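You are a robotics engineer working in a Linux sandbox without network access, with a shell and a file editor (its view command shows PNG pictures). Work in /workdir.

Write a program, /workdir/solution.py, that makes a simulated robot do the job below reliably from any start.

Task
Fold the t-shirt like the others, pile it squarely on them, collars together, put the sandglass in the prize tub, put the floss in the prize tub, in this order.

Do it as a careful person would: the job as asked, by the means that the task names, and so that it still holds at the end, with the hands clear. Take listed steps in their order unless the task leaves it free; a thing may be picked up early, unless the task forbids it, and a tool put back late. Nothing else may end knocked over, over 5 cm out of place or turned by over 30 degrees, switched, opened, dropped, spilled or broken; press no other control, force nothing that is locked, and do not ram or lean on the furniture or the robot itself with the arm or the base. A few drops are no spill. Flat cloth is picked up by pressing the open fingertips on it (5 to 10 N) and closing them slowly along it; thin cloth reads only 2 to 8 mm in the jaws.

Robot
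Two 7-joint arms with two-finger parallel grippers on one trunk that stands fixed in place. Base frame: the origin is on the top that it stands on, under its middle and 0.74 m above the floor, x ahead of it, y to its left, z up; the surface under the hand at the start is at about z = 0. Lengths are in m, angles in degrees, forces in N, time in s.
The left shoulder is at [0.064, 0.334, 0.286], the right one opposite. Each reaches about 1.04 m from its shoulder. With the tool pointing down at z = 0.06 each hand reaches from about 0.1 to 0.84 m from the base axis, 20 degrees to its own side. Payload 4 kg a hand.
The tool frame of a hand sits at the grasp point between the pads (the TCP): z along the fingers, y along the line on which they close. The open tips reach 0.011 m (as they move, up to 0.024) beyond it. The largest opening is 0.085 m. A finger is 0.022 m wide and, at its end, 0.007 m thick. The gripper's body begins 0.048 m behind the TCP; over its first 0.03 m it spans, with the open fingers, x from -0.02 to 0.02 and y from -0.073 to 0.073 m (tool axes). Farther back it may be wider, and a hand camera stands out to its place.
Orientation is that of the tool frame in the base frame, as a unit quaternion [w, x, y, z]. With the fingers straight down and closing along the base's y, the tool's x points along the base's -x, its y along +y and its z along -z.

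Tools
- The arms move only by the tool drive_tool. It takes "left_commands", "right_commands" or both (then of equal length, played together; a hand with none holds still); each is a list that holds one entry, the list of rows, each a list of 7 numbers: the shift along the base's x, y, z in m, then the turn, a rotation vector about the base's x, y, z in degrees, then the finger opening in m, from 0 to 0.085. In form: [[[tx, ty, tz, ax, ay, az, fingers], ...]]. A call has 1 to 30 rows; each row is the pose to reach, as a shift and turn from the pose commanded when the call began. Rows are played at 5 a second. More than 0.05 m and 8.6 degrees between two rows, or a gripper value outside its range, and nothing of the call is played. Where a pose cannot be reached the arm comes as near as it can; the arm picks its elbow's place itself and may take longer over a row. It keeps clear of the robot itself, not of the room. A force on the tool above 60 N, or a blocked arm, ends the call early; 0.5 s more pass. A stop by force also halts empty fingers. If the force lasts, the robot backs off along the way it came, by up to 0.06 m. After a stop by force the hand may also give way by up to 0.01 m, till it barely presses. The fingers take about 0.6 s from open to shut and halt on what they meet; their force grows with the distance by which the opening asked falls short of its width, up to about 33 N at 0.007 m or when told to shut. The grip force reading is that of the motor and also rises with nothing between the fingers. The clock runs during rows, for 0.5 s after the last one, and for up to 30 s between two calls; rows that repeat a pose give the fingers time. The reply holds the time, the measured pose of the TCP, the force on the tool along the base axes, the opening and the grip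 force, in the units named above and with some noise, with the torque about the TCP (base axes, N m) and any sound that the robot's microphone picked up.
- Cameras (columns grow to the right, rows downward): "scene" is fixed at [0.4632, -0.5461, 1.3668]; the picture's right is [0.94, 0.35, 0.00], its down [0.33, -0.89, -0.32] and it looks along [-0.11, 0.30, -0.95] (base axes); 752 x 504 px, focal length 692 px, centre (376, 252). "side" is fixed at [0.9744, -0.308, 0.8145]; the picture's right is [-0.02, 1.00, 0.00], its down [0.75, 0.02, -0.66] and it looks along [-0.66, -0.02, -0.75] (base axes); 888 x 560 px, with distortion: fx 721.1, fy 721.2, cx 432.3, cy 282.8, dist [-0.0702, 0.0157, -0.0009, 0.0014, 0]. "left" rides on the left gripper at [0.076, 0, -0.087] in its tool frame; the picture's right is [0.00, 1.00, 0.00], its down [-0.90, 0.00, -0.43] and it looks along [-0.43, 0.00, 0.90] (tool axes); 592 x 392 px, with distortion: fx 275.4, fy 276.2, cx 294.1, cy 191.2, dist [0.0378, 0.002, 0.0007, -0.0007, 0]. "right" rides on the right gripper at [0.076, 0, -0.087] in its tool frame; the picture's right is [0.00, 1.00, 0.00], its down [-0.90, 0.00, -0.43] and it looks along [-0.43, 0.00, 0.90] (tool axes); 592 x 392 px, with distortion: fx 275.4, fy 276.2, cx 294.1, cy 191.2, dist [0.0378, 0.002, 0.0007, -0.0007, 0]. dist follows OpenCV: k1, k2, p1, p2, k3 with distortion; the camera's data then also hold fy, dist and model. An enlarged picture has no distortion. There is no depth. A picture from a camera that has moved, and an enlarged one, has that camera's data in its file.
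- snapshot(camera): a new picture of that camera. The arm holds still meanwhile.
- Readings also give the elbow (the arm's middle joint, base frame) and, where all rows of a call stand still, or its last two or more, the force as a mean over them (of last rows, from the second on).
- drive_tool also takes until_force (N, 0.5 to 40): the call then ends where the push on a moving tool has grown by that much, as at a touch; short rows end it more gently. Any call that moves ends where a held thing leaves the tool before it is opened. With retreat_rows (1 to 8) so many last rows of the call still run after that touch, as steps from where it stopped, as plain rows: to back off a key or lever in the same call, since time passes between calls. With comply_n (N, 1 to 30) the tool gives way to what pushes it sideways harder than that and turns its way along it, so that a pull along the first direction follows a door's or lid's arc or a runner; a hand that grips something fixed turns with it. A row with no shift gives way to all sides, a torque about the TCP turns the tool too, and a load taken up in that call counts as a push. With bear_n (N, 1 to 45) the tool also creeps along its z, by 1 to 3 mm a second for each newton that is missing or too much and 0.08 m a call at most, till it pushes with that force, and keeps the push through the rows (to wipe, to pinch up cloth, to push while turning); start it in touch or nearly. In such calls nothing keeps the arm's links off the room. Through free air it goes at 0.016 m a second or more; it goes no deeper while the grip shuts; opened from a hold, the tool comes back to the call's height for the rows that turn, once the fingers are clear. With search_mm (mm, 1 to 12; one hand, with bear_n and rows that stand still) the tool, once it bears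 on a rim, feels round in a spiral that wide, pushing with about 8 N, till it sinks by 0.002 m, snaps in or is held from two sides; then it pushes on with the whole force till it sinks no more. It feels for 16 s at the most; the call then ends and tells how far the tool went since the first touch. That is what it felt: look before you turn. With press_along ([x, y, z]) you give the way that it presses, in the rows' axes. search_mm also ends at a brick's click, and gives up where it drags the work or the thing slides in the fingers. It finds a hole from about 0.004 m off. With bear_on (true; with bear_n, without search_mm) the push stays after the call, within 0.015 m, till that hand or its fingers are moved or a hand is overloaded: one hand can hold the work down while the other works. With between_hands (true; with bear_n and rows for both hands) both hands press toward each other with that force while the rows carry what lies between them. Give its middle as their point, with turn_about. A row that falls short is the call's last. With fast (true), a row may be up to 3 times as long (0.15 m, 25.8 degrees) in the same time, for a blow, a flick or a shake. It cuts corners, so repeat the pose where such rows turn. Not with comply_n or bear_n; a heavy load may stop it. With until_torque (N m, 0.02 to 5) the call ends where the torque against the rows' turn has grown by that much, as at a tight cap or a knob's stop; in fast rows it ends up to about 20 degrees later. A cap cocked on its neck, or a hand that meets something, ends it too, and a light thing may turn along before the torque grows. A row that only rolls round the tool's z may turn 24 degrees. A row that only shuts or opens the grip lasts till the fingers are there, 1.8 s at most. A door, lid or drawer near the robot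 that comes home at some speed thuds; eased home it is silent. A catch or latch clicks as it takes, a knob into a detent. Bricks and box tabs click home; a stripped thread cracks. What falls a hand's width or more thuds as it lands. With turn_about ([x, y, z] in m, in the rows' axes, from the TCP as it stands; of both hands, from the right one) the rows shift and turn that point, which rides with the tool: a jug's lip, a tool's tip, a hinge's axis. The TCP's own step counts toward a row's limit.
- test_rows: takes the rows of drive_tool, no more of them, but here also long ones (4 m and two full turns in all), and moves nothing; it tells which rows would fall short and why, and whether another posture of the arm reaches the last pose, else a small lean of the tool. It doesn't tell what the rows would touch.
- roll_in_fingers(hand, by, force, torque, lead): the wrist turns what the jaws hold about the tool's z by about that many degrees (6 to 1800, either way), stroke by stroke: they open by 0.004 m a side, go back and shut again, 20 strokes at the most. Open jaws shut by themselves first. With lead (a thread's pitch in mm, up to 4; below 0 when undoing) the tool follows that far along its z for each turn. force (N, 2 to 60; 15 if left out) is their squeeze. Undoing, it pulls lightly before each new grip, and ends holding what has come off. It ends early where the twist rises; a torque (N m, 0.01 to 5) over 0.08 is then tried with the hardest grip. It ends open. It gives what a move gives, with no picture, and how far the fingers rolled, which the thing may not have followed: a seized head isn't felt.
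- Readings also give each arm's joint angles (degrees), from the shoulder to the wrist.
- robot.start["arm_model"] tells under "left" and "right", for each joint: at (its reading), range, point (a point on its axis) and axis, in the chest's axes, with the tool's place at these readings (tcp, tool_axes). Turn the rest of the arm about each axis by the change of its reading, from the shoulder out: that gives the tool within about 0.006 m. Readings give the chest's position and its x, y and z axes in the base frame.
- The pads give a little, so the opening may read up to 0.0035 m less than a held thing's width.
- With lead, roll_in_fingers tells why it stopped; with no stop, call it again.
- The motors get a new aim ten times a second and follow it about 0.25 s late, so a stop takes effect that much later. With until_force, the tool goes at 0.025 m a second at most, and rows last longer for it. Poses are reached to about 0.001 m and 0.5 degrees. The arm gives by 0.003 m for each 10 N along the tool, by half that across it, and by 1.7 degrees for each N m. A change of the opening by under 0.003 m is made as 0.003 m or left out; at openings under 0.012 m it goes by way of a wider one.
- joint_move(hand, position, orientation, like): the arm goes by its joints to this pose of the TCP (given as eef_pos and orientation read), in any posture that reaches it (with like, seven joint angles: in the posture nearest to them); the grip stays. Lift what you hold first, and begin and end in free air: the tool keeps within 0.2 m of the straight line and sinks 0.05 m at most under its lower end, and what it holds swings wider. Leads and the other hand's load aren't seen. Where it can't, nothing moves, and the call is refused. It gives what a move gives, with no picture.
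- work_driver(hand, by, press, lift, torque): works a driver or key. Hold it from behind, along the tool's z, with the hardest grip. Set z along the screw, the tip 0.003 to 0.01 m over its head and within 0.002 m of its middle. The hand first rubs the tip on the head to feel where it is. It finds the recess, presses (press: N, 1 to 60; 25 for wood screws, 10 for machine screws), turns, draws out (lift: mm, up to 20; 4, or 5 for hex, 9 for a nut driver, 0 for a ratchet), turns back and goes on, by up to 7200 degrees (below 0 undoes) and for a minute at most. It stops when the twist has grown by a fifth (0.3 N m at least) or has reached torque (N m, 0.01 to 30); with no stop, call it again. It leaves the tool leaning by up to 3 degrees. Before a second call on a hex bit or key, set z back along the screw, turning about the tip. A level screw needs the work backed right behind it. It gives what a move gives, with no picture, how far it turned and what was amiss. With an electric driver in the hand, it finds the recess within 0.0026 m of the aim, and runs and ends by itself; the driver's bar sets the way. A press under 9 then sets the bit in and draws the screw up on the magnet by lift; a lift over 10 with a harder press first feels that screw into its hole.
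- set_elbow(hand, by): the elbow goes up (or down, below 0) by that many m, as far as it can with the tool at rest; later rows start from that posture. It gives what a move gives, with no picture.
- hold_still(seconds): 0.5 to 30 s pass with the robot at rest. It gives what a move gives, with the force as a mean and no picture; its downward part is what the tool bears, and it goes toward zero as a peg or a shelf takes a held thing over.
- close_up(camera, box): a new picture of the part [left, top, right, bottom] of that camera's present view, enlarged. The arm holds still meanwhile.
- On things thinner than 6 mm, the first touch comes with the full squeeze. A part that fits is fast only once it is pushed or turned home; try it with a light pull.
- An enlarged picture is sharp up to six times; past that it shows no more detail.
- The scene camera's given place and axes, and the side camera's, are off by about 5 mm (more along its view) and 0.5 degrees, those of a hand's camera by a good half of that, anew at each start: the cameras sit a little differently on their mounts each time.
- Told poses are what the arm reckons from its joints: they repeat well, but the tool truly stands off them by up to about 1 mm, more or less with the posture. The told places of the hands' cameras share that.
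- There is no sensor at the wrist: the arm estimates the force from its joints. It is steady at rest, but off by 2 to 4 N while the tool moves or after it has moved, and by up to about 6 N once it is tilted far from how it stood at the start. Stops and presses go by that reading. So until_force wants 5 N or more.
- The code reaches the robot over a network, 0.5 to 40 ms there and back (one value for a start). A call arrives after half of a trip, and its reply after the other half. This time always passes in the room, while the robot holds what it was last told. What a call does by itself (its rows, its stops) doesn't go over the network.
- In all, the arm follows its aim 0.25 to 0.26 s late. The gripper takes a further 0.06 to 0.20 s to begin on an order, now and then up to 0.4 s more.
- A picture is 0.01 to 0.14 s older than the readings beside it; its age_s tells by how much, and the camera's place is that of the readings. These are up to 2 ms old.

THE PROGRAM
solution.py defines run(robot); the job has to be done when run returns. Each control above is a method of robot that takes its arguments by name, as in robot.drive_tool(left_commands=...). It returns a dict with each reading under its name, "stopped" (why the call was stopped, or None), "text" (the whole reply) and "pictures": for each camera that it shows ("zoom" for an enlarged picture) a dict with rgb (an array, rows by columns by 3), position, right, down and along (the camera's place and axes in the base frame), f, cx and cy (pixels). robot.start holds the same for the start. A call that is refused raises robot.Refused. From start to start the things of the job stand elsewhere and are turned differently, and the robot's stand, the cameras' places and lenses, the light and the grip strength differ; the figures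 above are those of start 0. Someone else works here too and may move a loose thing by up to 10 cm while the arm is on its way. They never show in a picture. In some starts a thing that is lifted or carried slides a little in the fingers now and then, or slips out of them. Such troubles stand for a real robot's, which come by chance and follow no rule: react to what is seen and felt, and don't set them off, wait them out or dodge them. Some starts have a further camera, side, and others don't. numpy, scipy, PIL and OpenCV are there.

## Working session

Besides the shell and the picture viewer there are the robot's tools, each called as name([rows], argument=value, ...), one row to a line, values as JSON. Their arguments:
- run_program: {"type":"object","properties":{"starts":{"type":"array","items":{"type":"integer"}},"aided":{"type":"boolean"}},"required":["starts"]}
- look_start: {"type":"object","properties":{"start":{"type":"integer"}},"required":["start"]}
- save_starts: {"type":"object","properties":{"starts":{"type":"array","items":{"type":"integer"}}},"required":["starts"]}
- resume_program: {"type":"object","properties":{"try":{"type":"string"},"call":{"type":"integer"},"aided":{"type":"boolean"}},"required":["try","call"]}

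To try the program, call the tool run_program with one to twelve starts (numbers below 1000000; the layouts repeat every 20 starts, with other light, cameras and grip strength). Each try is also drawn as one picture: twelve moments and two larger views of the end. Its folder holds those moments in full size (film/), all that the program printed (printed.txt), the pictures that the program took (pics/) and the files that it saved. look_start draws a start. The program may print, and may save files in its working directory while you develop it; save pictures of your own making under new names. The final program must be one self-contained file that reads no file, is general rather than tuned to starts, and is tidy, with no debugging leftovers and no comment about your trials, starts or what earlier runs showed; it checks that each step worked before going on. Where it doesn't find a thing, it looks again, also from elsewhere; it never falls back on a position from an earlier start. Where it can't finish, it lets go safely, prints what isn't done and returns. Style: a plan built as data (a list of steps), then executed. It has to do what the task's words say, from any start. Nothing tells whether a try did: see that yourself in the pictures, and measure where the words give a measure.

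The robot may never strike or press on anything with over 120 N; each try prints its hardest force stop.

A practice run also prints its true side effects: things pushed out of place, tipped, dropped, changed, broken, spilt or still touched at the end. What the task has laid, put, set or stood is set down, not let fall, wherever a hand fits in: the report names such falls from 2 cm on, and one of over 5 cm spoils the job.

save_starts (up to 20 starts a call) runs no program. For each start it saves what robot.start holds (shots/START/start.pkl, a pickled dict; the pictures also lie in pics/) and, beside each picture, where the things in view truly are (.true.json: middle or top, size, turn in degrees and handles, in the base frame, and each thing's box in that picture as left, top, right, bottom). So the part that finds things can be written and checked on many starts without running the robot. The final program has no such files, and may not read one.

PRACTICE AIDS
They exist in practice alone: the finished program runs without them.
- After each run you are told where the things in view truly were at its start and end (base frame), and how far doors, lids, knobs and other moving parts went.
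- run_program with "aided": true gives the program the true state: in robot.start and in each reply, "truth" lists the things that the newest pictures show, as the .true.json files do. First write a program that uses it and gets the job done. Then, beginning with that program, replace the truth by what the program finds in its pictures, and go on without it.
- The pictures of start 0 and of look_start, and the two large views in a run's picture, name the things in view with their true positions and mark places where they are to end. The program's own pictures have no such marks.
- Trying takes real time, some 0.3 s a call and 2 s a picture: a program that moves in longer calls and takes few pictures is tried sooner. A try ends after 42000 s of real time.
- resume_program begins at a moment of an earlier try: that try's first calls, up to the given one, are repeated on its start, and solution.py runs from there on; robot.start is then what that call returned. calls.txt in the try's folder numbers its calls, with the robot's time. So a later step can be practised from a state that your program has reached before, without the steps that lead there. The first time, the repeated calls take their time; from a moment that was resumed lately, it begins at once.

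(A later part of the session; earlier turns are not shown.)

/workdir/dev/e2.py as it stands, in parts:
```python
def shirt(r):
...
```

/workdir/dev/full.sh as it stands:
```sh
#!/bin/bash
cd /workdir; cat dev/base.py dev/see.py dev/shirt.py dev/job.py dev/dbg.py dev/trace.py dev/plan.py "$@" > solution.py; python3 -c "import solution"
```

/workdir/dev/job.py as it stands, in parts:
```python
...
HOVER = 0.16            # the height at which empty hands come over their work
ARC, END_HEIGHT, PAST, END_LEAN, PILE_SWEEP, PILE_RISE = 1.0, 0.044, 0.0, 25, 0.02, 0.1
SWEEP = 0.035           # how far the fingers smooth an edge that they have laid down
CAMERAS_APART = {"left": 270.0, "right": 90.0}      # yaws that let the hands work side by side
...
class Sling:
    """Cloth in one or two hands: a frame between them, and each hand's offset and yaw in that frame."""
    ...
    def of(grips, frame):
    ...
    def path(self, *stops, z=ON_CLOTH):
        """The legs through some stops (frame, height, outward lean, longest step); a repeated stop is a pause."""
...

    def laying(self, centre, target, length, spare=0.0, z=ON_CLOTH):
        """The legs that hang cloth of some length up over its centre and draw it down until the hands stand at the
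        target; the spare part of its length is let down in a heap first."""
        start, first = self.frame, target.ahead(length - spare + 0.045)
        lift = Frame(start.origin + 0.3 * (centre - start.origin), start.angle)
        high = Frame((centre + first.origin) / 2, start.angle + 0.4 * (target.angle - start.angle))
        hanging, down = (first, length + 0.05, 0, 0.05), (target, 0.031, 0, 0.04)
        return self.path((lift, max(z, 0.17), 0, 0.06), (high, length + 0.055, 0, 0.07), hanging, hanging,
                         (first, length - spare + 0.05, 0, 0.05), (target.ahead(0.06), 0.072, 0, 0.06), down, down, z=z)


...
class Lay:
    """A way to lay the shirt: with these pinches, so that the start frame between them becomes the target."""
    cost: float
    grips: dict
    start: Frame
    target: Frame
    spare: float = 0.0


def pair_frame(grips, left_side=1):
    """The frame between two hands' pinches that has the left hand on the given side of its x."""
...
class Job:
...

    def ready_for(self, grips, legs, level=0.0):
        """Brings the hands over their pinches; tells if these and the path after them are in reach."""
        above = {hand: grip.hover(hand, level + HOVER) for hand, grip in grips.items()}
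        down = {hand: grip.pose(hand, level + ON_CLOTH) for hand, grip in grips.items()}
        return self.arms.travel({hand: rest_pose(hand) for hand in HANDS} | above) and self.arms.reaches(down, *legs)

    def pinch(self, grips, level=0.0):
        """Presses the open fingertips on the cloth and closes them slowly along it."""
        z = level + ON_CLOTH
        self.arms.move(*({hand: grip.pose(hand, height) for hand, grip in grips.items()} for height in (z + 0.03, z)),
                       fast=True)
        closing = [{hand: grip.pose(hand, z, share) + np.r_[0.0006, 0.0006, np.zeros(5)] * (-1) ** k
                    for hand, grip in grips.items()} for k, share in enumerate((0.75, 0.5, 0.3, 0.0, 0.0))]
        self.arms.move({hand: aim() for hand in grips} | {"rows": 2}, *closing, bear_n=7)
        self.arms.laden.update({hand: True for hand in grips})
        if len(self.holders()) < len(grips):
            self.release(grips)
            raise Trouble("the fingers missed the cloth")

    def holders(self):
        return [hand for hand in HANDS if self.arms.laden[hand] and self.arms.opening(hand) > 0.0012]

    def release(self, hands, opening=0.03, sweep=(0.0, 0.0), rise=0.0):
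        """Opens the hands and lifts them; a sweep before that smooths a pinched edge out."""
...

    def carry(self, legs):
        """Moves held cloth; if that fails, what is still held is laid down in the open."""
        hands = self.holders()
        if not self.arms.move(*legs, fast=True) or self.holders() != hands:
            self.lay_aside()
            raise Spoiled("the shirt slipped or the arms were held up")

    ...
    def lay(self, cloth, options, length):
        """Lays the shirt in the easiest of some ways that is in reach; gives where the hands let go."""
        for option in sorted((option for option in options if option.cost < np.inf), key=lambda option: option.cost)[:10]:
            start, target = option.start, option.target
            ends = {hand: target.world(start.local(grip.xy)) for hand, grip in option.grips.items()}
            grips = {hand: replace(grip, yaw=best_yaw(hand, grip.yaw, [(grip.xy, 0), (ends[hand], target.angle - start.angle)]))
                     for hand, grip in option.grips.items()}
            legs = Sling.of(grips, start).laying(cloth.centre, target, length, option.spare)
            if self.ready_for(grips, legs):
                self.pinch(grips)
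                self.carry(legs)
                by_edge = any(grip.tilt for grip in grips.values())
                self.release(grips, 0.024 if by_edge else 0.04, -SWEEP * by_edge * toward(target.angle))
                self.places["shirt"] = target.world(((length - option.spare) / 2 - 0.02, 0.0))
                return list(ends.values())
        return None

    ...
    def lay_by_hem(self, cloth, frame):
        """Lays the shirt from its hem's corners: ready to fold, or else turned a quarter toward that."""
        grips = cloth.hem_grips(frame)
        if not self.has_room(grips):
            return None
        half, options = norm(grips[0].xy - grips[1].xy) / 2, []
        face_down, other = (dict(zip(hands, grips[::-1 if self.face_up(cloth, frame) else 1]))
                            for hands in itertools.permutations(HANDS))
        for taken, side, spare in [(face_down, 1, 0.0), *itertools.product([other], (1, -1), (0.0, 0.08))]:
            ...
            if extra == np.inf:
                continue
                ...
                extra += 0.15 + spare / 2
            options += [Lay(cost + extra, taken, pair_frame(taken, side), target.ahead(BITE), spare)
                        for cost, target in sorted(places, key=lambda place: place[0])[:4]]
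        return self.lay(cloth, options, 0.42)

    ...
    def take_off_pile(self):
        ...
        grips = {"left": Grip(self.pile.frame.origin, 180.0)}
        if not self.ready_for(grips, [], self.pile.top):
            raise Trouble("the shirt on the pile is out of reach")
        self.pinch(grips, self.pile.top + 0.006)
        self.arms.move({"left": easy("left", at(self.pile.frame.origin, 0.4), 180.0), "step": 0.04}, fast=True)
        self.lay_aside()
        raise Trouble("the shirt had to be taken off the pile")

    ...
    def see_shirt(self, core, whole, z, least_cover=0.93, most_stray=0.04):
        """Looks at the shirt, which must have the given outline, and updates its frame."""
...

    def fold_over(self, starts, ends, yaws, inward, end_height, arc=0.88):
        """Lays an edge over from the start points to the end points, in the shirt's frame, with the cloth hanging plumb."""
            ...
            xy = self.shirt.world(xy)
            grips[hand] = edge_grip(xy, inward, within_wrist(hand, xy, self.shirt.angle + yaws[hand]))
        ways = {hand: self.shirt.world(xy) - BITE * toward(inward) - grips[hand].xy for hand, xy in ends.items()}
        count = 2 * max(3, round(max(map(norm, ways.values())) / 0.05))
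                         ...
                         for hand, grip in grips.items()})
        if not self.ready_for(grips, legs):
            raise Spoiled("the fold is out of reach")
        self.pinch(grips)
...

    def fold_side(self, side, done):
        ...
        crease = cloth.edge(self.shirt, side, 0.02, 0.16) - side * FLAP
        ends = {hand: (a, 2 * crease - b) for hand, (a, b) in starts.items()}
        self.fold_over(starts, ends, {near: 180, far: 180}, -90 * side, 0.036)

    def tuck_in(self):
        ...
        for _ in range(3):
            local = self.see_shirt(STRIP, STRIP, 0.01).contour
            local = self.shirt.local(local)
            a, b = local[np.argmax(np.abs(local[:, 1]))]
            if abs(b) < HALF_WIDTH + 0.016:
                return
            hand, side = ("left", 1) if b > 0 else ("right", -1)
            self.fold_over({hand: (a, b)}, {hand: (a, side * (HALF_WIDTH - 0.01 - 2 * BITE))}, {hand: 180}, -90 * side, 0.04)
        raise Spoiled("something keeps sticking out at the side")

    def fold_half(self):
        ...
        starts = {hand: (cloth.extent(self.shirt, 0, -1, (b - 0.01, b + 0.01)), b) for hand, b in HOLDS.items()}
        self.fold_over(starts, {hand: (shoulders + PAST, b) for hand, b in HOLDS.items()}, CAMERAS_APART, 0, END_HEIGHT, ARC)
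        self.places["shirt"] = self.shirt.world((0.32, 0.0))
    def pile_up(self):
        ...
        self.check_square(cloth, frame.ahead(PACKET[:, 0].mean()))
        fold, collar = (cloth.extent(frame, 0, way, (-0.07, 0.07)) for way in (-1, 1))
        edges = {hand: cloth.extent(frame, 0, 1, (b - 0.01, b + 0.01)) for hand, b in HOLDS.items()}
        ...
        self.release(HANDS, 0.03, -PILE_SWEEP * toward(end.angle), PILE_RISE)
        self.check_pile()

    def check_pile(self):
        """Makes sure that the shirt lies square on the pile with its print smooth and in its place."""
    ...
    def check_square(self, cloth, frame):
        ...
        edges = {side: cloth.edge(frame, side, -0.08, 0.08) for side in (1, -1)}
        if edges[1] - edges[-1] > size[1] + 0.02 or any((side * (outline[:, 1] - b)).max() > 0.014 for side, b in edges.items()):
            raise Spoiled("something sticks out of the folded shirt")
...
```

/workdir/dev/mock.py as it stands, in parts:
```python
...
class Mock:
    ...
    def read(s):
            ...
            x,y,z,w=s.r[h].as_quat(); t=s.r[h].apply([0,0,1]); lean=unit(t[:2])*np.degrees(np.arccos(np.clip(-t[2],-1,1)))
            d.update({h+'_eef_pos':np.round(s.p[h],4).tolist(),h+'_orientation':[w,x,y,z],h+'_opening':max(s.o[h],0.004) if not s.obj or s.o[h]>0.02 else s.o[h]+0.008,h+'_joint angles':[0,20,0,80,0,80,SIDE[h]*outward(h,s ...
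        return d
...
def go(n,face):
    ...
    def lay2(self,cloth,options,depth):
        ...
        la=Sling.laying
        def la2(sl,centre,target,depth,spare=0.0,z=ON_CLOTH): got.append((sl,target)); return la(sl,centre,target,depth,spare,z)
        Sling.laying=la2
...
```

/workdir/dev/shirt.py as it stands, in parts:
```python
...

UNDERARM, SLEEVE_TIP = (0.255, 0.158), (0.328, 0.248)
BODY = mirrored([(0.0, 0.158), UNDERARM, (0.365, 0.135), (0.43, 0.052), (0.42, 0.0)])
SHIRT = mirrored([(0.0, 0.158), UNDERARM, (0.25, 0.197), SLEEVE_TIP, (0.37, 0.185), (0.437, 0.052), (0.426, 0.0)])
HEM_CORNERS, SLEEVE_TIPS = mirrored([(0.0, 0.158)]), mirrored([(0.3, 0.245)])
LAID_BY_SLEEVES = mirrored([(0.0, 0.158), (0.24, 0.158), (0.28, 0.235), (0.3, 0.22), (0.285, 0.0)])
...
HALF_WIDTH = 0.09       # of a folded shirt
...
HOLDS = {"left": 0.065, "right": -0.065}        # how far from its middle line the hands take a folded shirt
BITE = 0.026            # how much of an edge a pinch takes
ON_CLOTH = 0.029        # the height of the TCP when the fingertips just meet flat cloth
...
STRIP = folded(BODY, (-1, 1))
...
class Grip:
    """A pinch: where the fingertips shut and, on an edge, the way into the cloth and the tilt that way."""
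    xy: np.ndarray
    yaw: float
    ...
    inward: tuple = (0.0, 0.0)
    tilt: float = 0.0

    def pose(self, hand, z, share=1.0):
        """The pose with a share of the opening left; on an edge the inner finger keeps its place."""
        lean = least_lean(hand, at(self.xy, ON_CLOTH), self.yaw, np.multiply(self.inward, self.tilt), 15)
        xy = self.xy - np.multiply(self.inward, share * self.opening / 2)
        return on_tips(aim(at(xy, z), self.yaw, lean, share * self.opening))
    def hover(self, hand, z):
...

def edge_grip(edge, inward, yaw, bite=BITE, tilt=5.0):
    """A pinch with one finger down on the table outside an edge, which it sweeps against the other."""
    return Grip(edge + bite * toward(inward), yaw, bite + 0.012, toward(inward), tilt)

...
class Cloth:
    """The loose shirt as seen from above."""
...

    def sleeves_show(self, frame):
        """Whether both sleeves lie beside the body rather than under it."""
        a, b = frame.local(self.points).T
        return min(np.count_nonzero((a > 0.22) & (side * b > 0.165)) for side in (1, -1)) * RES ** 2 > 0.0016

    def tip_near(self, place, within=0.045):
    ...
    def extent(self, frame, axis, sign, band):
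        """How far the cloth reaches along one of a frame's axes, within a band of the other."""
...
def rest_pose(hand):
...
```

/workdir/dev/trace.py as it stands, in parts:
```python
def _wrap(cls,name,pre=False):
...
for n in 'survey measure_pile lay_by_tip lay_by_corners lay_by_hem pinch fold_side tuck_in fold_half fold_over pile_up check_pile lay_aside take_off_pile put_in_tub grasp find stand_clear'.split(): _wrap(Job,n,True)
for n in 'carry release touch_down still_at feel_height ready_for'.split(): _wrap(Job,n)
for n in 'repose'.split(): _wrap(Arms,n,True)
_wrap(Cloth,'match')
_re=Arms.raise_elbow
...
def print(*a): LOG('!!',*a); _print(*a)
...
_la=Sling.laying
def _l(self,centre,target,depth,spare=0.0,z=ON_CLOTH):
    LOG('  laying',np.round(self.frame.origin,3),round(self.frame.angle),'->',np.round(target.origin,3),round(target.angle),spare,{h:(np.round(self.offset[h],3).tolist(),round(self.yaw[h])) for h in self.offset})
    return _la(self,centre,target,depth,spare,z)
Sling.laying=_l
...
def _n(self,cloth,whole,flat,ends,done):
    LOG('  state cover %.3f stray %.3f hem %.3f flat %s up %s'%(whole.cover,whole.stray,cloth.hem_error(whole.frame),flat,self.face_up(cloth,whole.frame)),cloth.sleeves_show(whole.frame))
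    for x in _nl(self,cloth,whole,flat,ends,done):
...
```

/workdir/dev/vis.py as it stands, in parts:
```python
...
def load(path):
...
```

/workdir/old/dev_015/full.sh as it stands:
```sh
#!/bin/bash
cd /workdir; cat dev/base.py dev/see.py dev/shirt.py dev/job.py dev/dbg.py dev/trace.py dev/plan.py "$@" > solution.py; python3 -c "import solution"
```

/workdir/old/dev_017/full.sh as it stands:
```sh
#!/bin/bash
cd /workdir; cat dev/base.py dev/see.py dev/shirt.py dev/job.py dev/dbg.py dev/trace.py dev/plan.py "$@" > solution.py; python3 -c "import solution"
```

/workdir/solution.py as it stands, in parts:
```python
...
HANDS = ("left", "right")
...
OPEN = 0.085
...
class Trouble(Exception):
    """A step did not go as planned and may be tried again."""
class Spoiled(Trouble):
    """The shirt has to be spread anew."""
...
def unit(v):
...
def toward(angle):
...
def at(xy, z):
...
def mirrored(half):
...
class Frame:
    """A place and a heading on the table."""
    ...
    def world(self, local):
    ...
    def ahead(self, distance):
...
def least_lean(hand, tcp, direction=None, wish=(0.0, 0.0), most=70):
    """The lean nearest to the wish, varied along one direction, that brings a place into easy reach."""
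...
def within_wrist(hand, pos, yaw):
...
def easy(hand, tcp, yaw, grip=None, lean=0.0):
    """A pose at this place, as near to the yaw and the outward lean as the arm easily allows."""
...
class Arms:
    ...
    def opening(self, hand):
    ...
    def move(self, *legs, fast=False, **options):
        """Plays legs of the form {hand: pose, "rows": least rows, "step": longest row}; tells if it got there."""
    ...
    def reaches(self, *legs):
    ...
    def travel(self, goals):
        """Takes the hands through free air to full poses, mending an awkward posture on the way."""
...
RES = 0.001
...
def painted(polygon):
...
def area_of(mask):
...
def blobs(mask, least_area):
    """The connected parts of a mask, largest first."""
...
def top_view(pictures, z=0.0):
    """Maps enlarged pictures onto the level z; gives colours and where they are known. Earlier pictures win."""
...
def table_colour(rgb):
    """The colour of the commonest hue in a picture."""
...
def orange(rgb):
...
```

View /workdir/v/m.png

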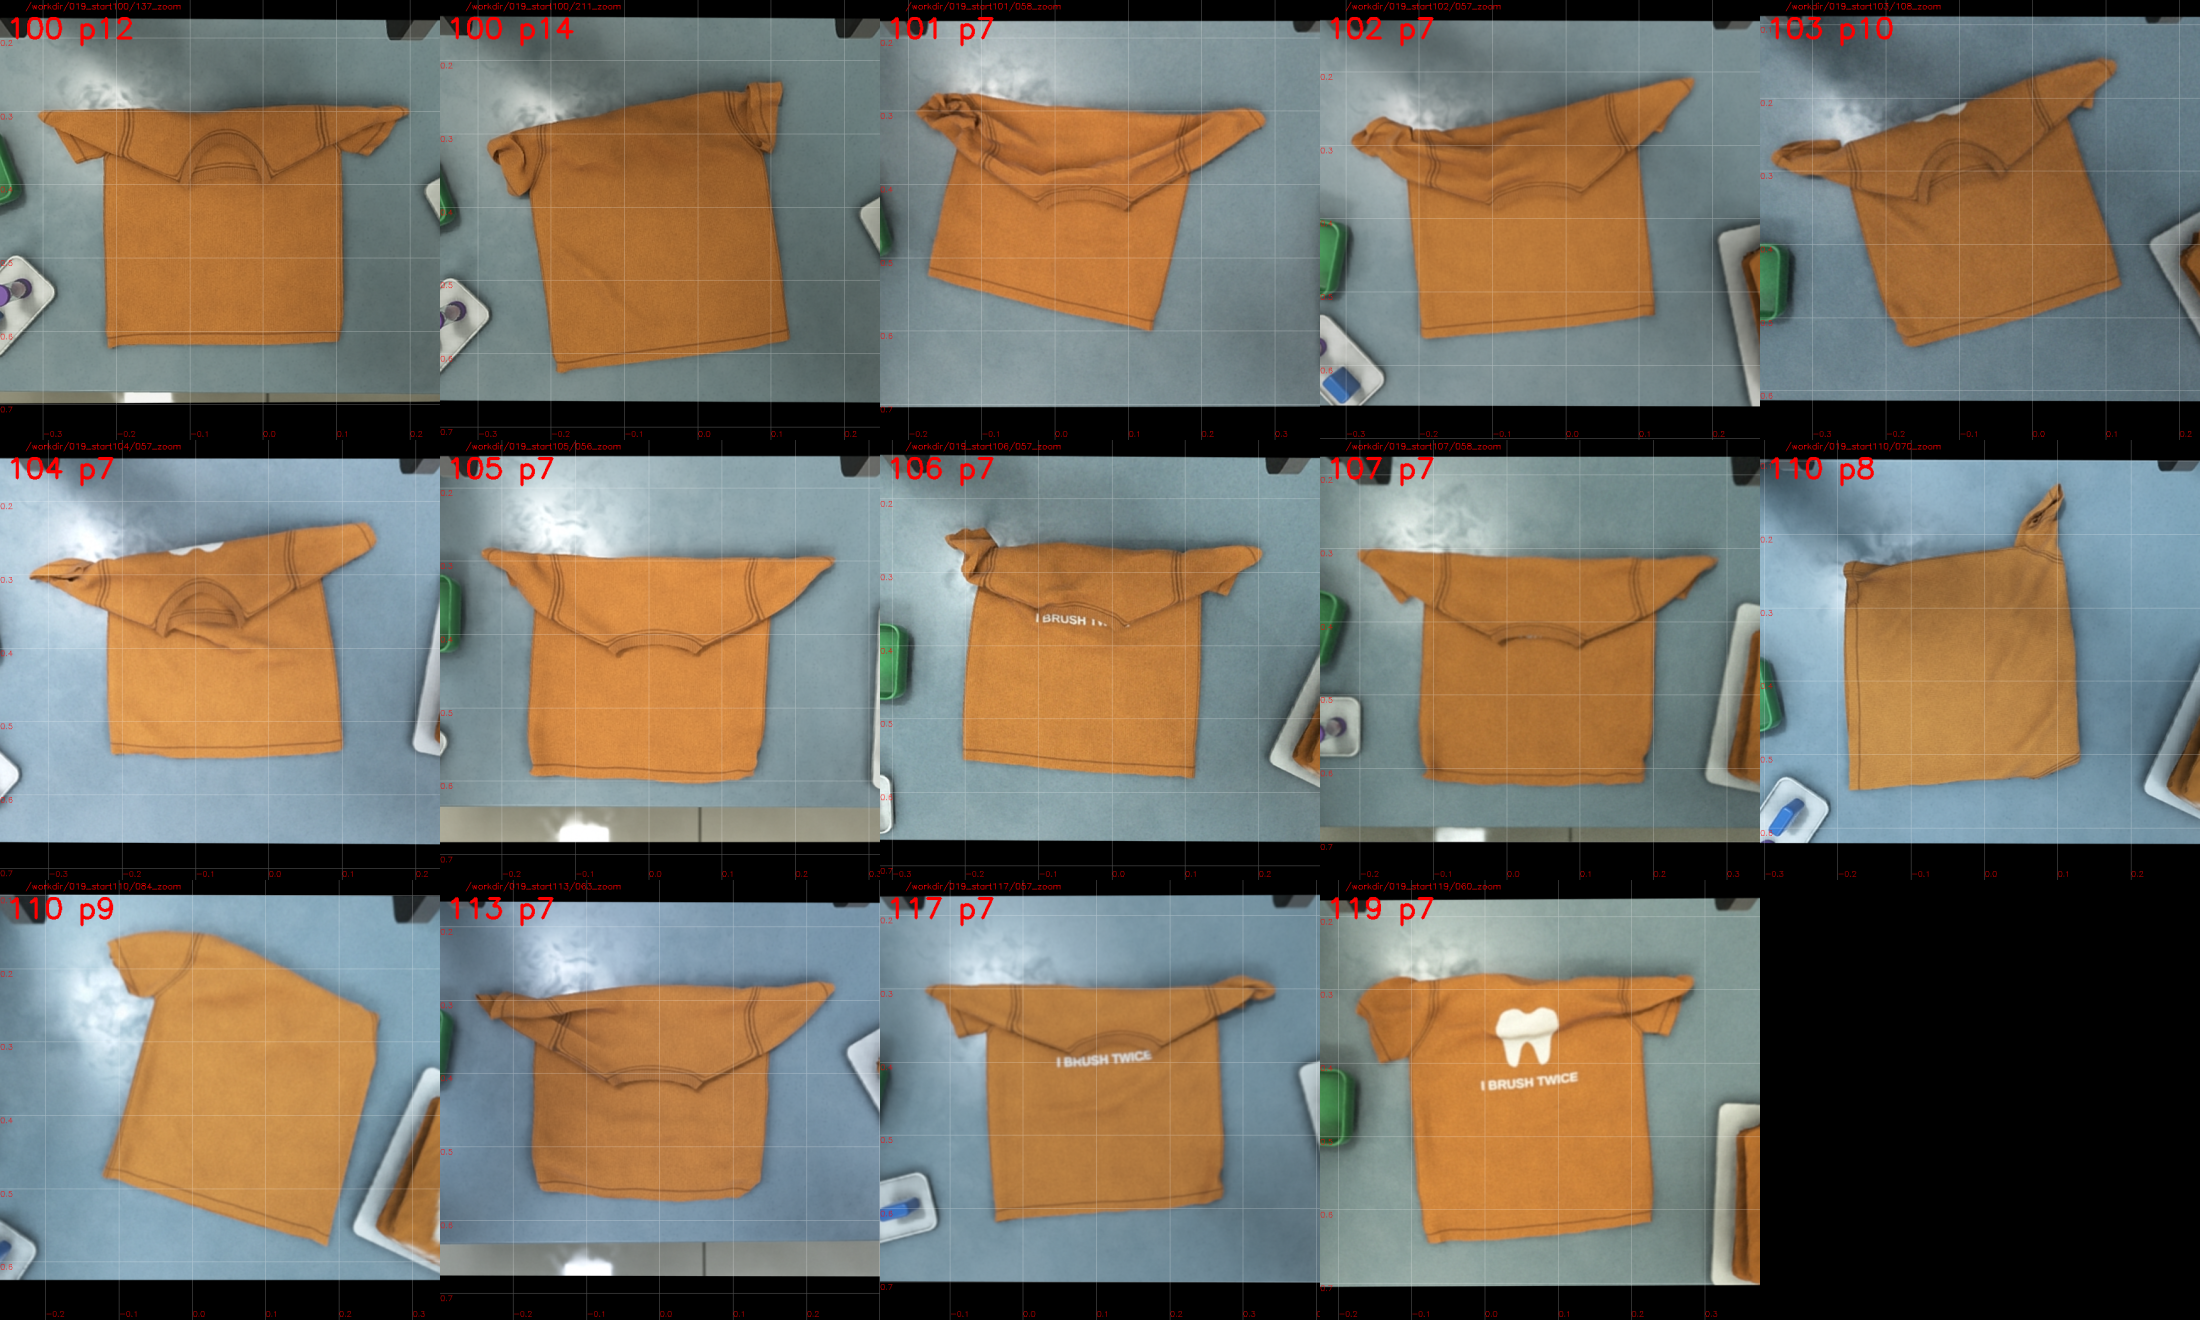

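```bash
cd /workdir && mkdir -p old/dev_019 && cp dev/*.py old/dev_019/ && python3 - <<'E'
import re
def sub(path,a,b,n=1):
    s=open(path).read(); assert s.count(a)>=1,(path,a); assert n!=1 or s.count(a)==1,(path,a,s.count(a)); open(path,'w').write(s.replace(a,b))
S,J='dev/shirt.py','dev/job.py'
sub(S,'''UNDERARM, SLEEVE_TIP = (0.255, 0.158), (0.328, 0.248)
BODY = mirrored([(0.0, 0.158), UNDERARM, (0.365, 0.135), (0.43, 0.052), (0.42, 0.0)])
SHIRT = mirrored([(0.0, 0.158), UNDERARM, (0.25, 0.197), SLEEVE_TIP, (0.37, 0.185), (0.437, 0.052), (0.426, 0.0)])
''','''BODY = mirrored([(0.0, 0.158), (0.255, 0.158), (0.365, 0.135), (0.43, 0.052), (0.42, 0.0)])
SHIRT = mirrored([(0.0, 0.158), (0.255, 0.158), (0.25, 0.197), (0.328, 0.248), (0.37, 0.185), (0.437, 0.052), (0.426, 0.0)])
''')
sub(S,'''    """A pinch: where the fingertips shut and, on an edge, the way into the cloth and the tilt that way."""
''','''    """A pinch: where the fingertips shut and, on an edge, the way into the cloth and the tilt that way,
    which grows by the scoop as they shut."""
''')
sub(S,'''    tilt: float = 0.0

''','''    tilt: float = 0.0
    scoop: float = 0.0

''')
sub(S,'''        lean = least_lean(hand, at(self.xy, ON_CLOTH), self.yaw, np.multiply(self.inward, self.tilt), 15)
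''','''        tilt = np.multiply(self.inward, self.tilt + self.scoop * (1 - share))
        lean = least_lean(hand, at(self.xy, ON_CLOTH), self.yaw, tilt, 15)
''')
sub(S,'''def edge_grip(edge, inward, yaw, bite=BITE, tilt=5.0):''','''def edge_grip(edge, inward, yaw, bite=BITE, scoop=0.0):''')
sub(S,'''yaw, bite + 0.012, toward(inward), tilt)''','''yaw, min(bite + 0.012, OPEN), toward(inward), 5.0 + scoop / 8, scoop)''')
sub(S,'''    def sleeves_show(self, frame):
        """Whether both sleeves lie beside the body rather than under it."""
        a, b = frame.local(self.points).T
        return min(np.count_nonzero((a > 0.22) & (side * b > 0.165)) for side in (1, -1)) * RES ** 2 > 0.0016
''','''    def neck(self, frame):
        """How far to the left of a shirt's middle line its collar lies."""
        local = frame.local(self.contour)
        tips = (local[np.abs(local[:, 1] - 0.052 * side) < 0.03] for side in (1, -1))
        return np.mean([points[np.argmax(points[:, 0] + 0.15 * np.abs(points[:, 1])), 1] for points in tips])

    def bulge(self, frame):
        """By how much the sleeves stand out at most from the folded-in sides of a shirt, and where."""
        along, found = np.arange(0.18, 0.39, 0.01), []
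        for side in (1, -1):
            edge = np.array([side * self.extent(frame, 1, side, (a - 0.005, a + 0.005)) for a in along])
            excess = edge - ndimage.grey_opening(np.pad(edge, 15, "edge"), 15)[15:-15]
            found += zip(excess, along, side * edge)
        return max(found)
''')
sub(J,'''ARC, END_HEIGHT, PAST, END_LEAN, PILE_SWEEP, PILE_RISE = 1.0, 0.044, 0.0, 25, 0.02, 0.1
''','')
sub(J,'''SWEEP = 0.035 ''','''HANG = 0.16             # how far from its fold a folded shirt is pinched
THIN, THICK = 0.0012, 0.0048        # the least jaw opening on one layer of cloth, and on a whole folded shirt
SWEEP = 0.035 ''')
sub(J,'''    def laying(self, centre, target, length, spare=0.0, z=ON_CLOTH):
        """The legs that hang cloth of some length up over its centre and draw it down until the hands stand at the
        target; the spare part of its length is let down in a heap first."""
        start, first = self.frame, target.ahead(length - spare + 0.045)
        lift = Frame(start.origin + 0.3 * (centre - start.origin), start.angle)
        high = Frame((centre + first.origin) / 2, start.angle + 0.4 * (target.angle - start.angle))
        hanging, down = (first, length + 0.05, 0, 0.05), (target, 0.031, 0, 0.04)
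        return self.path((lift, max(z, 0.17), 0, 0.06), (high, length + 0.055, 0, 0.07), hanging, hanging,
                         (first, length - spare + 0.05, 0, 0.05), (target.ahead(0.06), 0.072, 0, 0.06), down, down, z=z)
''','''    def laying(self, centre, target, length, spare=0.0, turn=0.4, peel=False, z=ON_CLOTH):
        """The legs that hang cloth of some length up over its centre, with a share of the turn made, and draw it down
        until the hands stand at the target; the spare part of its length is let down in a heap first. Dragged off
        the table, sleeves fall to the upper side; peeled off, they fall to the lower one, as a turned-over shirt needs."""
        start, first = self.frame, target.ahead(length - spare + 0.045)
        way, turn = centre - start.origin, turn * (target.angle - start.angle)
        lift = [(Frame(start.origin + 0.3 * way, start.angle), max(z, 0.17), 0, 0.06)]
        if peel:
            lift = [(Frame(start.origin + 0.15 * way, start.angle), 0.24, 0, 0.06),
                    (Frame(start.origin + 0.33 * unit(way), start.angle + turn / 2), length, 0, 0.06)]
        high = (Frame((centre + first.origin) / 2, start.angle + turn), length + 0.055, 0, 0.07)
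        hanging, down = (first, length + 0.05, 0, 0.05), (target, 0.031, 0, 0.04)
        return self.path(*lift, high, hanging, hanging, (first, length - spare + 0.05, 0, 0.05),
                         (target.ahead(0.06), 0.072, 0, 0.06), down, down, z=z)
''')
sub(J,'''    spare: float = 0.0

''','''    spare: float = 0.0
    turns_over: bool = False

''')
sub(J,'''    def ready_for(self, grips, legs, level=0.0):
        """Brings the hands over their pinches; tells if these and the path after them are in reach."""
        above = {hand: grip.hover(hand, level + HOVER) for hand, grip in grips.items()}
        down = {hand: grip.pose(hand, level + ON_CLOTH) for hand, grip in grips.items()}
        return self.arms.travel({hand: rest_pose(hand) for hand in HANDS} | above) and self.arms.reaches(down, *legs)

    def pinch(self, grips, level=0.0):
''','''    def approach(self, grips, paths, level=0.0):
        """Brings the hands over their pinches; gives the first of some paths that is in reach from there, or None."""
        rest = {hand: rest_pose(hand) for hand in HANDS}
        above = {hand: grip.hover(hand, level + HOVER) for hand, grip in grips.items()}
        down = {hand: grip.pose(hand, level + ON_CLOTH) for hand, grip in grips.items()}
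        if self.arms.travel(rest | above):
            for legs in paths:
                if self.arms.reaches(down, *legs):
                    return legs
        self.arms.travel(rest)
        return None

    def pinch(self, grips, level=0.0, least=THIN):
''')
sub(J,'''        if len(self.holders()) < len(grips):
            self.release(grips)
            raise Trouble("the fingers missed the cloth")

    def holders(self):
        return [hand for hand in HANDS if self.arms.laden[hand] and self.arms.opening(hand) > 0.0012]
''','''        if len(self.holders(least)) < len(grips):
            self.release(grips, 0.03, -SWEEP * np.mean([grip.inward for grip in grips.values()], 0), 0.01)
            raise Trouble("the fingers missed the cloth or a part of it")

    def holders(self, least=THIN):
        return [hand for hand in HANDS if self.arms.laden[hand] and self.arms.opening(hand) > least]
''')
sub(J,'''    def carry(self, legs):
        """Moves held cloth; if that fails, what is still held is laid down in the open."""
        hands = self.holders()
        if not self.arms.move(*legs, fast=True) or self.holders() != hands:
''','''    def carry(self, legs, least=THIN):
        """Moves held cloth; if that fails, what is still held is laid down in the open."""
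        hands = self.holders()
        if not self.arms.move(*legs, fast=True) or self.holders(least) != hands:
''')
sub(J,'''            legs = Sling.of(grips, start).laying(cloth.centre, target, length, option.spare)
            if self.ready_for(grips, legs):
''','''            legs = self.approach(grips, (Sling.of(grips, start).laying(cloth.centre, target, length, option.spare, turn, peel)
                                         for peel in (True, False)[not option.turns_over:] for turn in (0.4, 0.8)))
            if legs:
''')
sub(J,'''            options += [Lay(cost + extra, taken, pair_frame(taken, side), target.ahead(BITE), spare)
''','''            start = pair_frame(taken, side)
            options += [Lay(cost + extra, taken, start, target.ahead(BITE), spare, start.local(cloth.centre)[0] < 0)
''')
sub(J,'''        if not self.ready_for(grips, [], self.pile.top):
            raise Trouble("the shirt on the pile is out of reach")
        self.pinch(grips, self.pile.top + 0.006)
        self.arms.move({"left": easy("left", at(self.pile.frame.origin, 0.4), 180.0), "step": 0.04}, fast=True)
''','''        lift = [{"left": easy("left", at(self.pile.frame.origin, 0.4), 180.0), "step": 0.04}]
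        if not self.approach(grips, [lift], self.pile.top):
            raise Trouble("the shirt on the pile is out of reach")
        self.pinch(grips, self.pile.top + 0.006)
        self.carry(lift)
''')
sub(J,'''    def fold_over(self, starts, ends, yaws, inward, end_height, arc=0.88):''','''    def fold_over(self, starts, ends, yaws, inward, end_height, arc=0.88, bite=BITE):''')
sub(J,'''within_wrist(hand, xy, self.shirt.angle + yaws[hand]))
        ways = {hand: self.shirt.world(xy) - BITE * toward''','''within_wrist(hand, xy, self.shirt.angle + yaws[hand]), bite)
        ways = {hand: self.shirt.world(xy) - bite * toward''')
sub(J,'''        if not self.ready_for(grips, legs):
            raise Spoiled("the fold is out of reach")''','''        if not self.approach(grips, [legs]):
            raise Spoiled("the fold is out of reach")''')
sub(J,'''        ends = {hand: (a, 2 * crease - b) for hand, (a, b) in starts.items()}
''','''        creases = {near: crease, far: crease + np.clip(0.8 * (cloth.neck(self.shirt) + side * HALF_WIDTH - crease), -0.01, 0.01)}
        ends = {hand: (a, 2 * creases[hand] - b) for hand, (a, b) in starts.items()}
''')
sub(J,'''            local = self.see_shirt(STRIP, STRIP, 0.01).contour
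            local = self.shirt.local(local)
            a, b = local[np.argmax(np.abs(local[:, 1]))]
            if abs(b) < HALF_WIDTH + 0.016:
                return
            hand, side = ("left", 1) if b > 0 else ("right", -1)
            self.fold_over({hand: (a, b)}, {hand: (a, side * (HALF_WIDTH - 0.01 - 2 * BITE))}, {hand: 180}, -90 * side, 0.04)
''','''            excess, a, b = self.see_shirt(STRIP, STRIP, 0.01).bulge(self.shirt)
            if excess < 0.009:
                return
            hand, side = ("left", 1) if b > 0 else ("right", -1)
            self.fold_over({hand: (a, b)}, {hand: (a, side * 0.03)}, {hand: 180}, -90 * side, 0.042, bite=min(excess, BITE))
''')
sub(J,'''{hand: (shoulders + PAST, b) for hand, b in HOLDS.items()}, CAMERAS_APART, 0, END_HEIGHT, ARC)''','''{hand: (shoulders, b) for hand, b in HOLDS.items()}, CAMERAS_APART, 0, 0.044, 0.95)''')
s=open(J).read()
a=s.index('        fold, collar = (cloth.extent(frame, 0, way'); b=s.index('        self.check_pile()\n')
s=s[:a]+'''        line = cloth.extent(frame, 0, -1, (-0.07, 0.07)) + HANG
        edges = {hand: cloth.extent(frame, 0, 1, (b - 0.01, b + 0.01)) for hand, b in HOLDS.items()}
        grips = {hand: edge_grip(frame.world((a, HOLDS[hand])), frame.angle + 180, frame.angle + CAMERAS_APART[hand],
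                                 a - line, scoop=8) for hand, a in edges.items()}
        start, end = frame.ahead(line), self.pile.frame.ahead(0.1 - HANG)
        over, down = (end.ahead(0.225), top + 0.275, 0, 0.05), (end, top + 0.037, 10, 0.03)
        hanging = [(start.ahead(-0.045), 0.13, 0, 0.04), (start.ahead(-0.155), 0.25, 0, 0.05),
                   (start.ahead(-0.165), top + 0.275, 0, 0.05)]
        sling = Sling.of(grips, start)
        legs = sling.path(*hanging, over, over, over, (end.ahead(0.215), top + 0.216, 0, 0.03),
                          (end.ahead(0.06), top + 0.086, 6, 0.03), down, down)
        if not self.approach(grips, [legs]):
            raise Trouble("the way to the pile is out of reach")
        self.pinch(grips, least=THICK)
        lifted = len(sling.path(*hanging))
        self.carry(legs[:lifted], 0.9 * THICK)
        self.carry(legs[lifted:])
        self.release(HANDS, 0.03, -0.04 * toward(end.angle), 0.015)
'''+s[b:]
s=s.replace('.max() > 0.014 for side','.max() > 0.016 for side')
open(J,'w').write(s)
T='dev/trace.py'
sub(T,"feel_height ready_for'","feel_height'")
sub(T,'''def _l(self,centre,target,depth,spare=0.0,z=ON_CLOTH):''','''def _l(self,centre,target,depth,spare=0.0,turn=0.4,peel=False,z=ON_CLOTH):''')
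sub(T,"round(target.angle),spare,{h","round(target.angle),spare,turn,'PEEL'*bool(peel),{h")
sub(T,"return _la(self,centre,target,depth,spare,z)","return _la(self,centre,target,depth,spare,turn,peel,z)")
sub(T,",cloth.sleeves_show(whole.frame))",")")
sub(T,"_wrap(Cloth,'match')","for n in 'match neck bulge'.split(): _wrap(Cloth,n)")
M='dev/mock.py'
sub(M,"def la2(sl,centre,target,depth,spare=0.0,z=ON_CLOTH): got.append((sl,target)); return la(sl,centre,target,depth,spare,z)","def la2(sl,centre,target,*a,**k): got.append((sl,target)); return la(sl,centre,target,*a,**k)")
sub(M,"max(s.o[h],0.004)","max(s.o[h],0.006)")
E
cat dev/ov.py; cat > dev/bul.py <<'E'
import sys,glob,re; sys.path.insert(0,'/workdir'); sys.path.insert(0,'/workdir/dev')
import os; os.makedirs('/tmp/900_start0',exist_ok=True)
ds=[os.path.abspath(d) for d in sys.argv[1:]]; os.chdir('/tmp/900_start0')
from ov import load
from solution import *
for d in ds:
    fs=sorted(glob.glob(d+'/pics/*zoom.png')); L=open(d+'/log.txt').read().split('\n'); st=None; out=[]
    for l in L:
        if l.startswith('>> '): st=l.split()[1] if l.split()[1] in('fold_side','tuck_in','fold_half','pile_up','survey') else st
        if l.startswith('  pic'): n=int(l.split()[1])
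        if l.startswith('  <match') and st in('fold_side','tuck_in','fold_half'):
            x,y,a=map(float,re.findall(r'-?[\d.]+',l)[:3]); F=Frame(np.array([x,y]),a)
            p=load(fs[n-1]); p['rgb']=np.clip(p['rgb']*(110/table_colour(p['rgb'])),0,255).astype(np.uint8)
            rgb,seen=top_view([p],0.01); c=Cloth(max(blobs(orange(rgb)&seen,0.01),key=lambda m:area_of(m&painted(F.world(BODY)))))
            out.append(f'{st[:6]} n{c.neck(F):+.3f}'+('' if st=='fold_side' else ' b'+str(np.round(c.bulge(F),3).tolist())))
    print(d[-3:],' | '.join(out))
E
dev/full.sh && python3 dev/bul.py runs/019_start* && python3 dev/mock.py 20 25 37
```

```text
import sys; sys.path.insert(0,'/workdir/dev')
from vis import *
from mont import mont
def ov(f,x0=0.1,x1=0.75,y0=-0.35,y1=0.35,z=0.004,res=0.001):
    c=load(f)
    o=ortho(c,z,x0,x1,y0,y1,res)[:,:,::-1].copy()
    g=o.copy()
    for x in np.arange(np.ceil(x0*10)/10,x1,0.1): r=int(round((x-x0)/res)); cv2.line(g,(0,r),(2000,r),(255,255,255),1); cv2.putText(o,'%.1f'%x,(0,r+12),0,0.4,(0,0,255))
    for y in np.arange(np.ceil(y0*10)/10,y1,0.1): r=int(round((y-y0)/res)); cv2.line(g,(r,0),(r,2000),(255,255,255),1); cv2.putText(o,'%.1f'%y,(r,o.shape[0]-6),0,0.4,(0,0,255))
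    o=cv2.addWeighted(o,0.7,g,0.3,0)
    cv2.putText(o,f.replace('runs/','').replace('pics/','')[:-4],(40,14),0,0.45,(0,0,255))
    return o
if __name__=='__main__':
    box=[float(v) for v in sys.argv[3].split(',')]
    mont([ov(f,*box) for f in sys.argv[4:]],'/workdir/v/m.png',int(sys.argv[1]),int(sys.argv[2]))
100 fold_s n-0.000 | fold_s n-0.005 | tuck_i n+0.001 b[0.001, 0.31, -0.087] | fold_h n-0.001 b[0.001, 0.32, -0.087]
101 fold_s n-0.001 | fold_s n+0.003 | tuck_i n+0.005 b[0.003, 0.34, -0.091] | fold_h n+0.005 b[0.003, 0.35, -0.089]
102 fold_s n+0.001 | fold_s n-0.003 | tuck_i n-0.006 b[0.008, 0.31, -0.103] | fold_h n-0.007 b[0.008, 0.31, -0.102]
103 fold_s n+0.001 | fold_s n+0.010 | tuck_i n+0.022 b[0.002, 0.33, -0.09] | fold_h n+0.021 b[0.003, 0.33, -0.088]
104 fold_s n+0.004 | fold_s n+0.005 | tuck_i n+0.005 b[0.001, 0.31, 0.091] | fold_h n+0.003 b[0.001, 0.3, 0.09]
105 fold_s n+0.002 | fold_s n-0.004 | tuck_i n+0.002 b[0.001, 0.22, -0.089] | fold_h n+0.001 b[0.001, 0.22, -0.088]
106 fold_s n+0.001 | fold_s n+0.008 | tuck_i n-0.001 b[0.013, 0.33, -0.112] | tuck_i n-0.004 b[0.001, 0.2, -0.101] | fold_h n-0.004 b[0.001, 0.21, -0.101]
107 fold_s n+0.004 | fold_s n-0.002 | tuck_i n+0.004 b[0.003, 0.35, 0.088] | fold_h n+0.004 b[0.002, 0.35, 0.088]
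110 fold_s n+0.002 | fold_s n-0.003 | tuck_i n-0.002 b[0.001, 0.23, 0.09] | fold_h n-0.003 b[0.001, 0.24, 0.089]
113 fold_s n-0.000 | fold_s n-0.002 | tuck_i n-0.004 b[0.001, 0.2, 0.095] | fold_h n-0.004 b[0.0, 0.28, 0.091]
117 fold_s n+0.028 | fold_s n-0.004 | tuck_i n+0.004 b[0.005, 0.34, -0.106] | fold_h n+0.005 b[0.005, 0.34, -0.106]
119 fold_s n+0.005 | fold_s n+0.004 | tuck_i n+0.009 b[0.001, 0.31, 0.089] | fold_h n+0.008 b[0.001, 0.22, -0.087]
20 clock 175 cpu 9 lays 5 {'lay4': (0.022, 'left', [0.27, 0.08, 0.31], 5), 'lay1': (0.036, 'right', [0.33, -0.21, 0.28], 4), 'lay2': (0.036, 'right', [0.34, -0.19, 0.31], 5), 'lay3': (0.043, 'right', [0.31, -0.16, 0.31], 5)} lean 56 effort 0.0
25 clock 179 cpu 9 lays 5 {'lay3': (0.043, 'left', [0.31, 0.16, 0.31], 5), 'lay4': (0.049, 'left', [0.27, 0.14, 0.28], 4), 'lay1': (0.029, 'left', [0.32, 0.17, 0.28], 4), 'lay2': (0.028, 'left', [0.33, 0.15, 0.31], 5), '': (0.022, 'right', [0.39, -0.2, 0.39], 6)} lean 49 effort 0.0
37 clock 178 cpu 9 lays 5 {'lay4': (0.041, 'left', [0.22, 0.09, 0.34], 6), 'fold': (0.05, 'right', [0.32, -0.15, 0.42], 7), 'lay1': (0.046, 'left', [0.34, 0.22, 0.31], 5), 'lay2': (0.046, 'left', [0.34, 0.22, 0.31], 5), 'lay3': (0.032, 'right', [0.3, -0.22, 0.47], 16), 'pile': (0.028, 'left', [0.43, 0.28, 0.47], 12), '': (0.023, 'left', [0.43, 0.32, 0.49], 12)} lean 71 effort 0.004
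```

```bash
cd /workdir && sed -i "s|+str(np.round(c.bulge(F),3).tolist())))|+str(np.round(c.bulge(F),3).tolist())+' '+W(c,F)))|; s|^for d in ds:|def W(c,F):\n    e={s:np.array([s*c.extent(F,1,s,(a-.005,a+.005)) for a in np.arange(0.03,0.39,0.03)]) for s in (1,-1)}\n    return '\\\\n   L'+str((e[1]*1000).round().astype(int).tolist())+' R'+str((e[-1]*1000).round().astype(int).tolist())+' W'+str(((e[1]+e[-1])*1000).round().astype(int).tolist())\nfor d in ds:|; s/st in('fold_side','tuck_in','fold_half'):/st in('tuck_in',):/" dev/bul.py && python3 dev/bul.py runs/019_start*
```

```text
100 tuck_i n+0.001 b[0.001, 0.31, -0.087] 
   L[86, 88, 89, 90, 90, 91, 90, 90, 89, 89, 88, 87] R[86, 88, 90, 91, 91, 91, 90, 89, 87, 87, 87, 87] W[173, 176, 179, 180, 181, 181, 180, 179, 176, 176, 175, 174]
101 tuck_i n+0.005 b[0.003, 0.34, -0.091] 
   L[86, 88, 89, 89, 89, 88, 88, 88, 88, 89, 89, 87] R[83, 84, 85, 89, 92, 93, 93, 92, 90, 86, 89, 89] W[169, 173, 174, 178, 180, 181, 181, 179, 178, 175, 178, 176]
102 tuck_i n-0.006 b[0.008, 0.31, -0.103] 
   L[89, 90, 89, 90, 89, 89, 90, 90, 91, 92, 94, 95] R[87, 88, 89, 90, 90, 89, 89, 88, 87, 101, 101, 98] W[176, 178, 179, 179, 179, 178, 178, 178, 178, 193, 195, 193]
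103 tuck_i n+0.022 b[0.002, 0.33, -0.09] 
   L[80, 81, 84, 86, 87, 87, 87, 88, 87, 88, 88, 88] R[86, 86, 86, 83, 85, 86, 86, 86, 86, 88, 90, 88] W[166, 168, 170, 169, 172, 173, 173, 174, 174, 176, 178, 176]
104 tuck_i n+0.005 b[0.001, 0.31, 0.091] 
   L[91, 93, 94, 94, 93, 91, 91, 90, 91, 91, 91, 91] R[90, 92, 94, 94, 94, 94, 94, 93, 91, 91, 91, 92] W[181, 186, 188, 188, 187, 186, 185, 183, 181, 182, 182, 183]
105 tuck_i n+0.002 b[0.001, 0.22, -0.089] 
   L[76, 79, 83, 85, 88, 89, 89, 89, 89, 89, 90, 90] R[88, 88, 88, 85, 86, 87, 88, 89, 88, 88, 89, 89] W[164, 167, 171, 171, 173, 175, 178, 178, 177, 177, 178, 179]
106 tuck_i n-0.001 b[0.013, 0.33, -0.112] 
   L[92, 95, 96, 98, 98, 98, 99, 99, 97, 95, 92, 88] R[93, 94, 95, 96, 97, 98, 100, 101, 99, 110, 112, 105] W[184, 188, 192, 194, 196, 197, 198, 199, 196, 204, 204, 193] | tuck_i n-0.004 b[0.001, 0.2, -0.101] 
   L[92, 94, 95, 97, 97, 96, 97, 96, 93, 91, 88, 85] R[94, 95, 96, 98, 99, 100, 101, 100, 98, 93, 85, 78] W[185, 189, 192, 194, 196, 196, 197, 196, 191, 183, 173, 163]
107 tuck_i n+0.004 b[0.003, 0.35, 0.088] 
   L[86, 88, 89, 88, 88, 88, 88, 88, 86, 85, 86, 86] R[86, 86, 85, 85, 86, 86, 86, 87, 87, 87, 88, 88] W[172, 174, 174, 174, 174, 174, 174, 175, 172, 172, 174, 174]
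110 tuck_i n-0.002 b[0.001, 0.23, 0.09] 
   L[87, 89, 90, 90, 90, 89, 89, 89, 88, 88, 87, 88] R[89, 90, 91, 90, 89, 88, 88, 87, 86, 86, 88, 90] W[176, 179, 181, 180, 179, 177, 177, 176, 174, 174, 175, 177]
113 tuck_i n-0.004 b[0.001, 0.2, 0.095] 
   L[85, 87, 89, 92, 93, 95, 95, 94, 92, 91, 90, 90] R[87, 89, 91, 90, 89, 88, 89, 88, 88, 90, 91, 92] W[172, 176, 179, 181, 182, 184, 184, 182, 180, 181, 181, 182]
117 tuck_i n+0.004 b[0.005, 0.34, -0.106] 
   L[76, 79, 81, 83, 85, 86, 87, 88, 87, 89, 90, 91] R[86, 84, 84, 84, 86, 88, 89, 89, 88, 103, 106, 104] W[162, 163, 165, 168, 170, 174, 176, 176, 175, 192, 196, 195]
119 tuck_i n+0.009 b[0.001, 0.31, 0.089] 
   L[86, 88, 88, 88, 88, 87, 87, 88, 89, 89, 89, 88] R[86, 87, 88, 87, 87, 87, 87, 87, 86, 86, 88, 91] W[173, 175, 176, 176, 174, 174, 175, 175, 174, 175, 177, 179]
```

```bash
cd /workdir && python3 - <<'E'
s=open('dev/shirt.py').read()
a=s.index('        along, found = np.arange(0.18, 0.39'); b=s.index('        return max(found)')
s=s[:a]+'''        found = []
        for side, a in itertools.product((1, -1), np.arange(0.29, 0.36, 0.01)):
            b = self.extent(frame, 1, side, (a - 0.005, a + 0.005))
            found.append((side * (b - self.edge(frame, side, 0.22, 0.27)), a, b))
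'''+s[b:]
open('dev/shirt.py','w').write(s)
E
cat > dev/exp.py <<'E'

CAP=420
E
dev/full.sh dev/exp.py && python3 dev/bul.py runs/019_start* | grep tuck | cut -c1-60
```

```text
100 tuck_i n+0.001 b[-0.001, 0.29, 0.089] 
101 tuck_i n+0.005 b[0.002, 0.31, 0.09] 
102 tuck_i n-0.006 b[0.016, 0.31, -0.103] 
103 tuck_i n+0.022 b[0.004, 0.33, -0.09] 
104 tuck_i n+0.005 b[0.001, 0.31, 0.091] 
105 tuck_i n+0.002 b[0.001, 0.36, 0.09] 
106 tuck_i n-0.001 b[0.012, 0.33, -0.112] 
   L[92, 95, 96, 98, 98, 98, 99, 99, 97, 95, 92, 88] R[93, 9
107 tuck_i n+0.004 b[0.001, 0.36, -0.088] 
110 tuck_i n-0.002 b[0.003, 0.36, -0.09] 
113 tuck_i n-0.004 b[0.004, 0.36, -0.092] 
117 tuck_i n+0.004 b[0.017, 0.34, -0.106] 
119 tuck_i n+0.009 b[0.004, 0.36, -0.091] 
```

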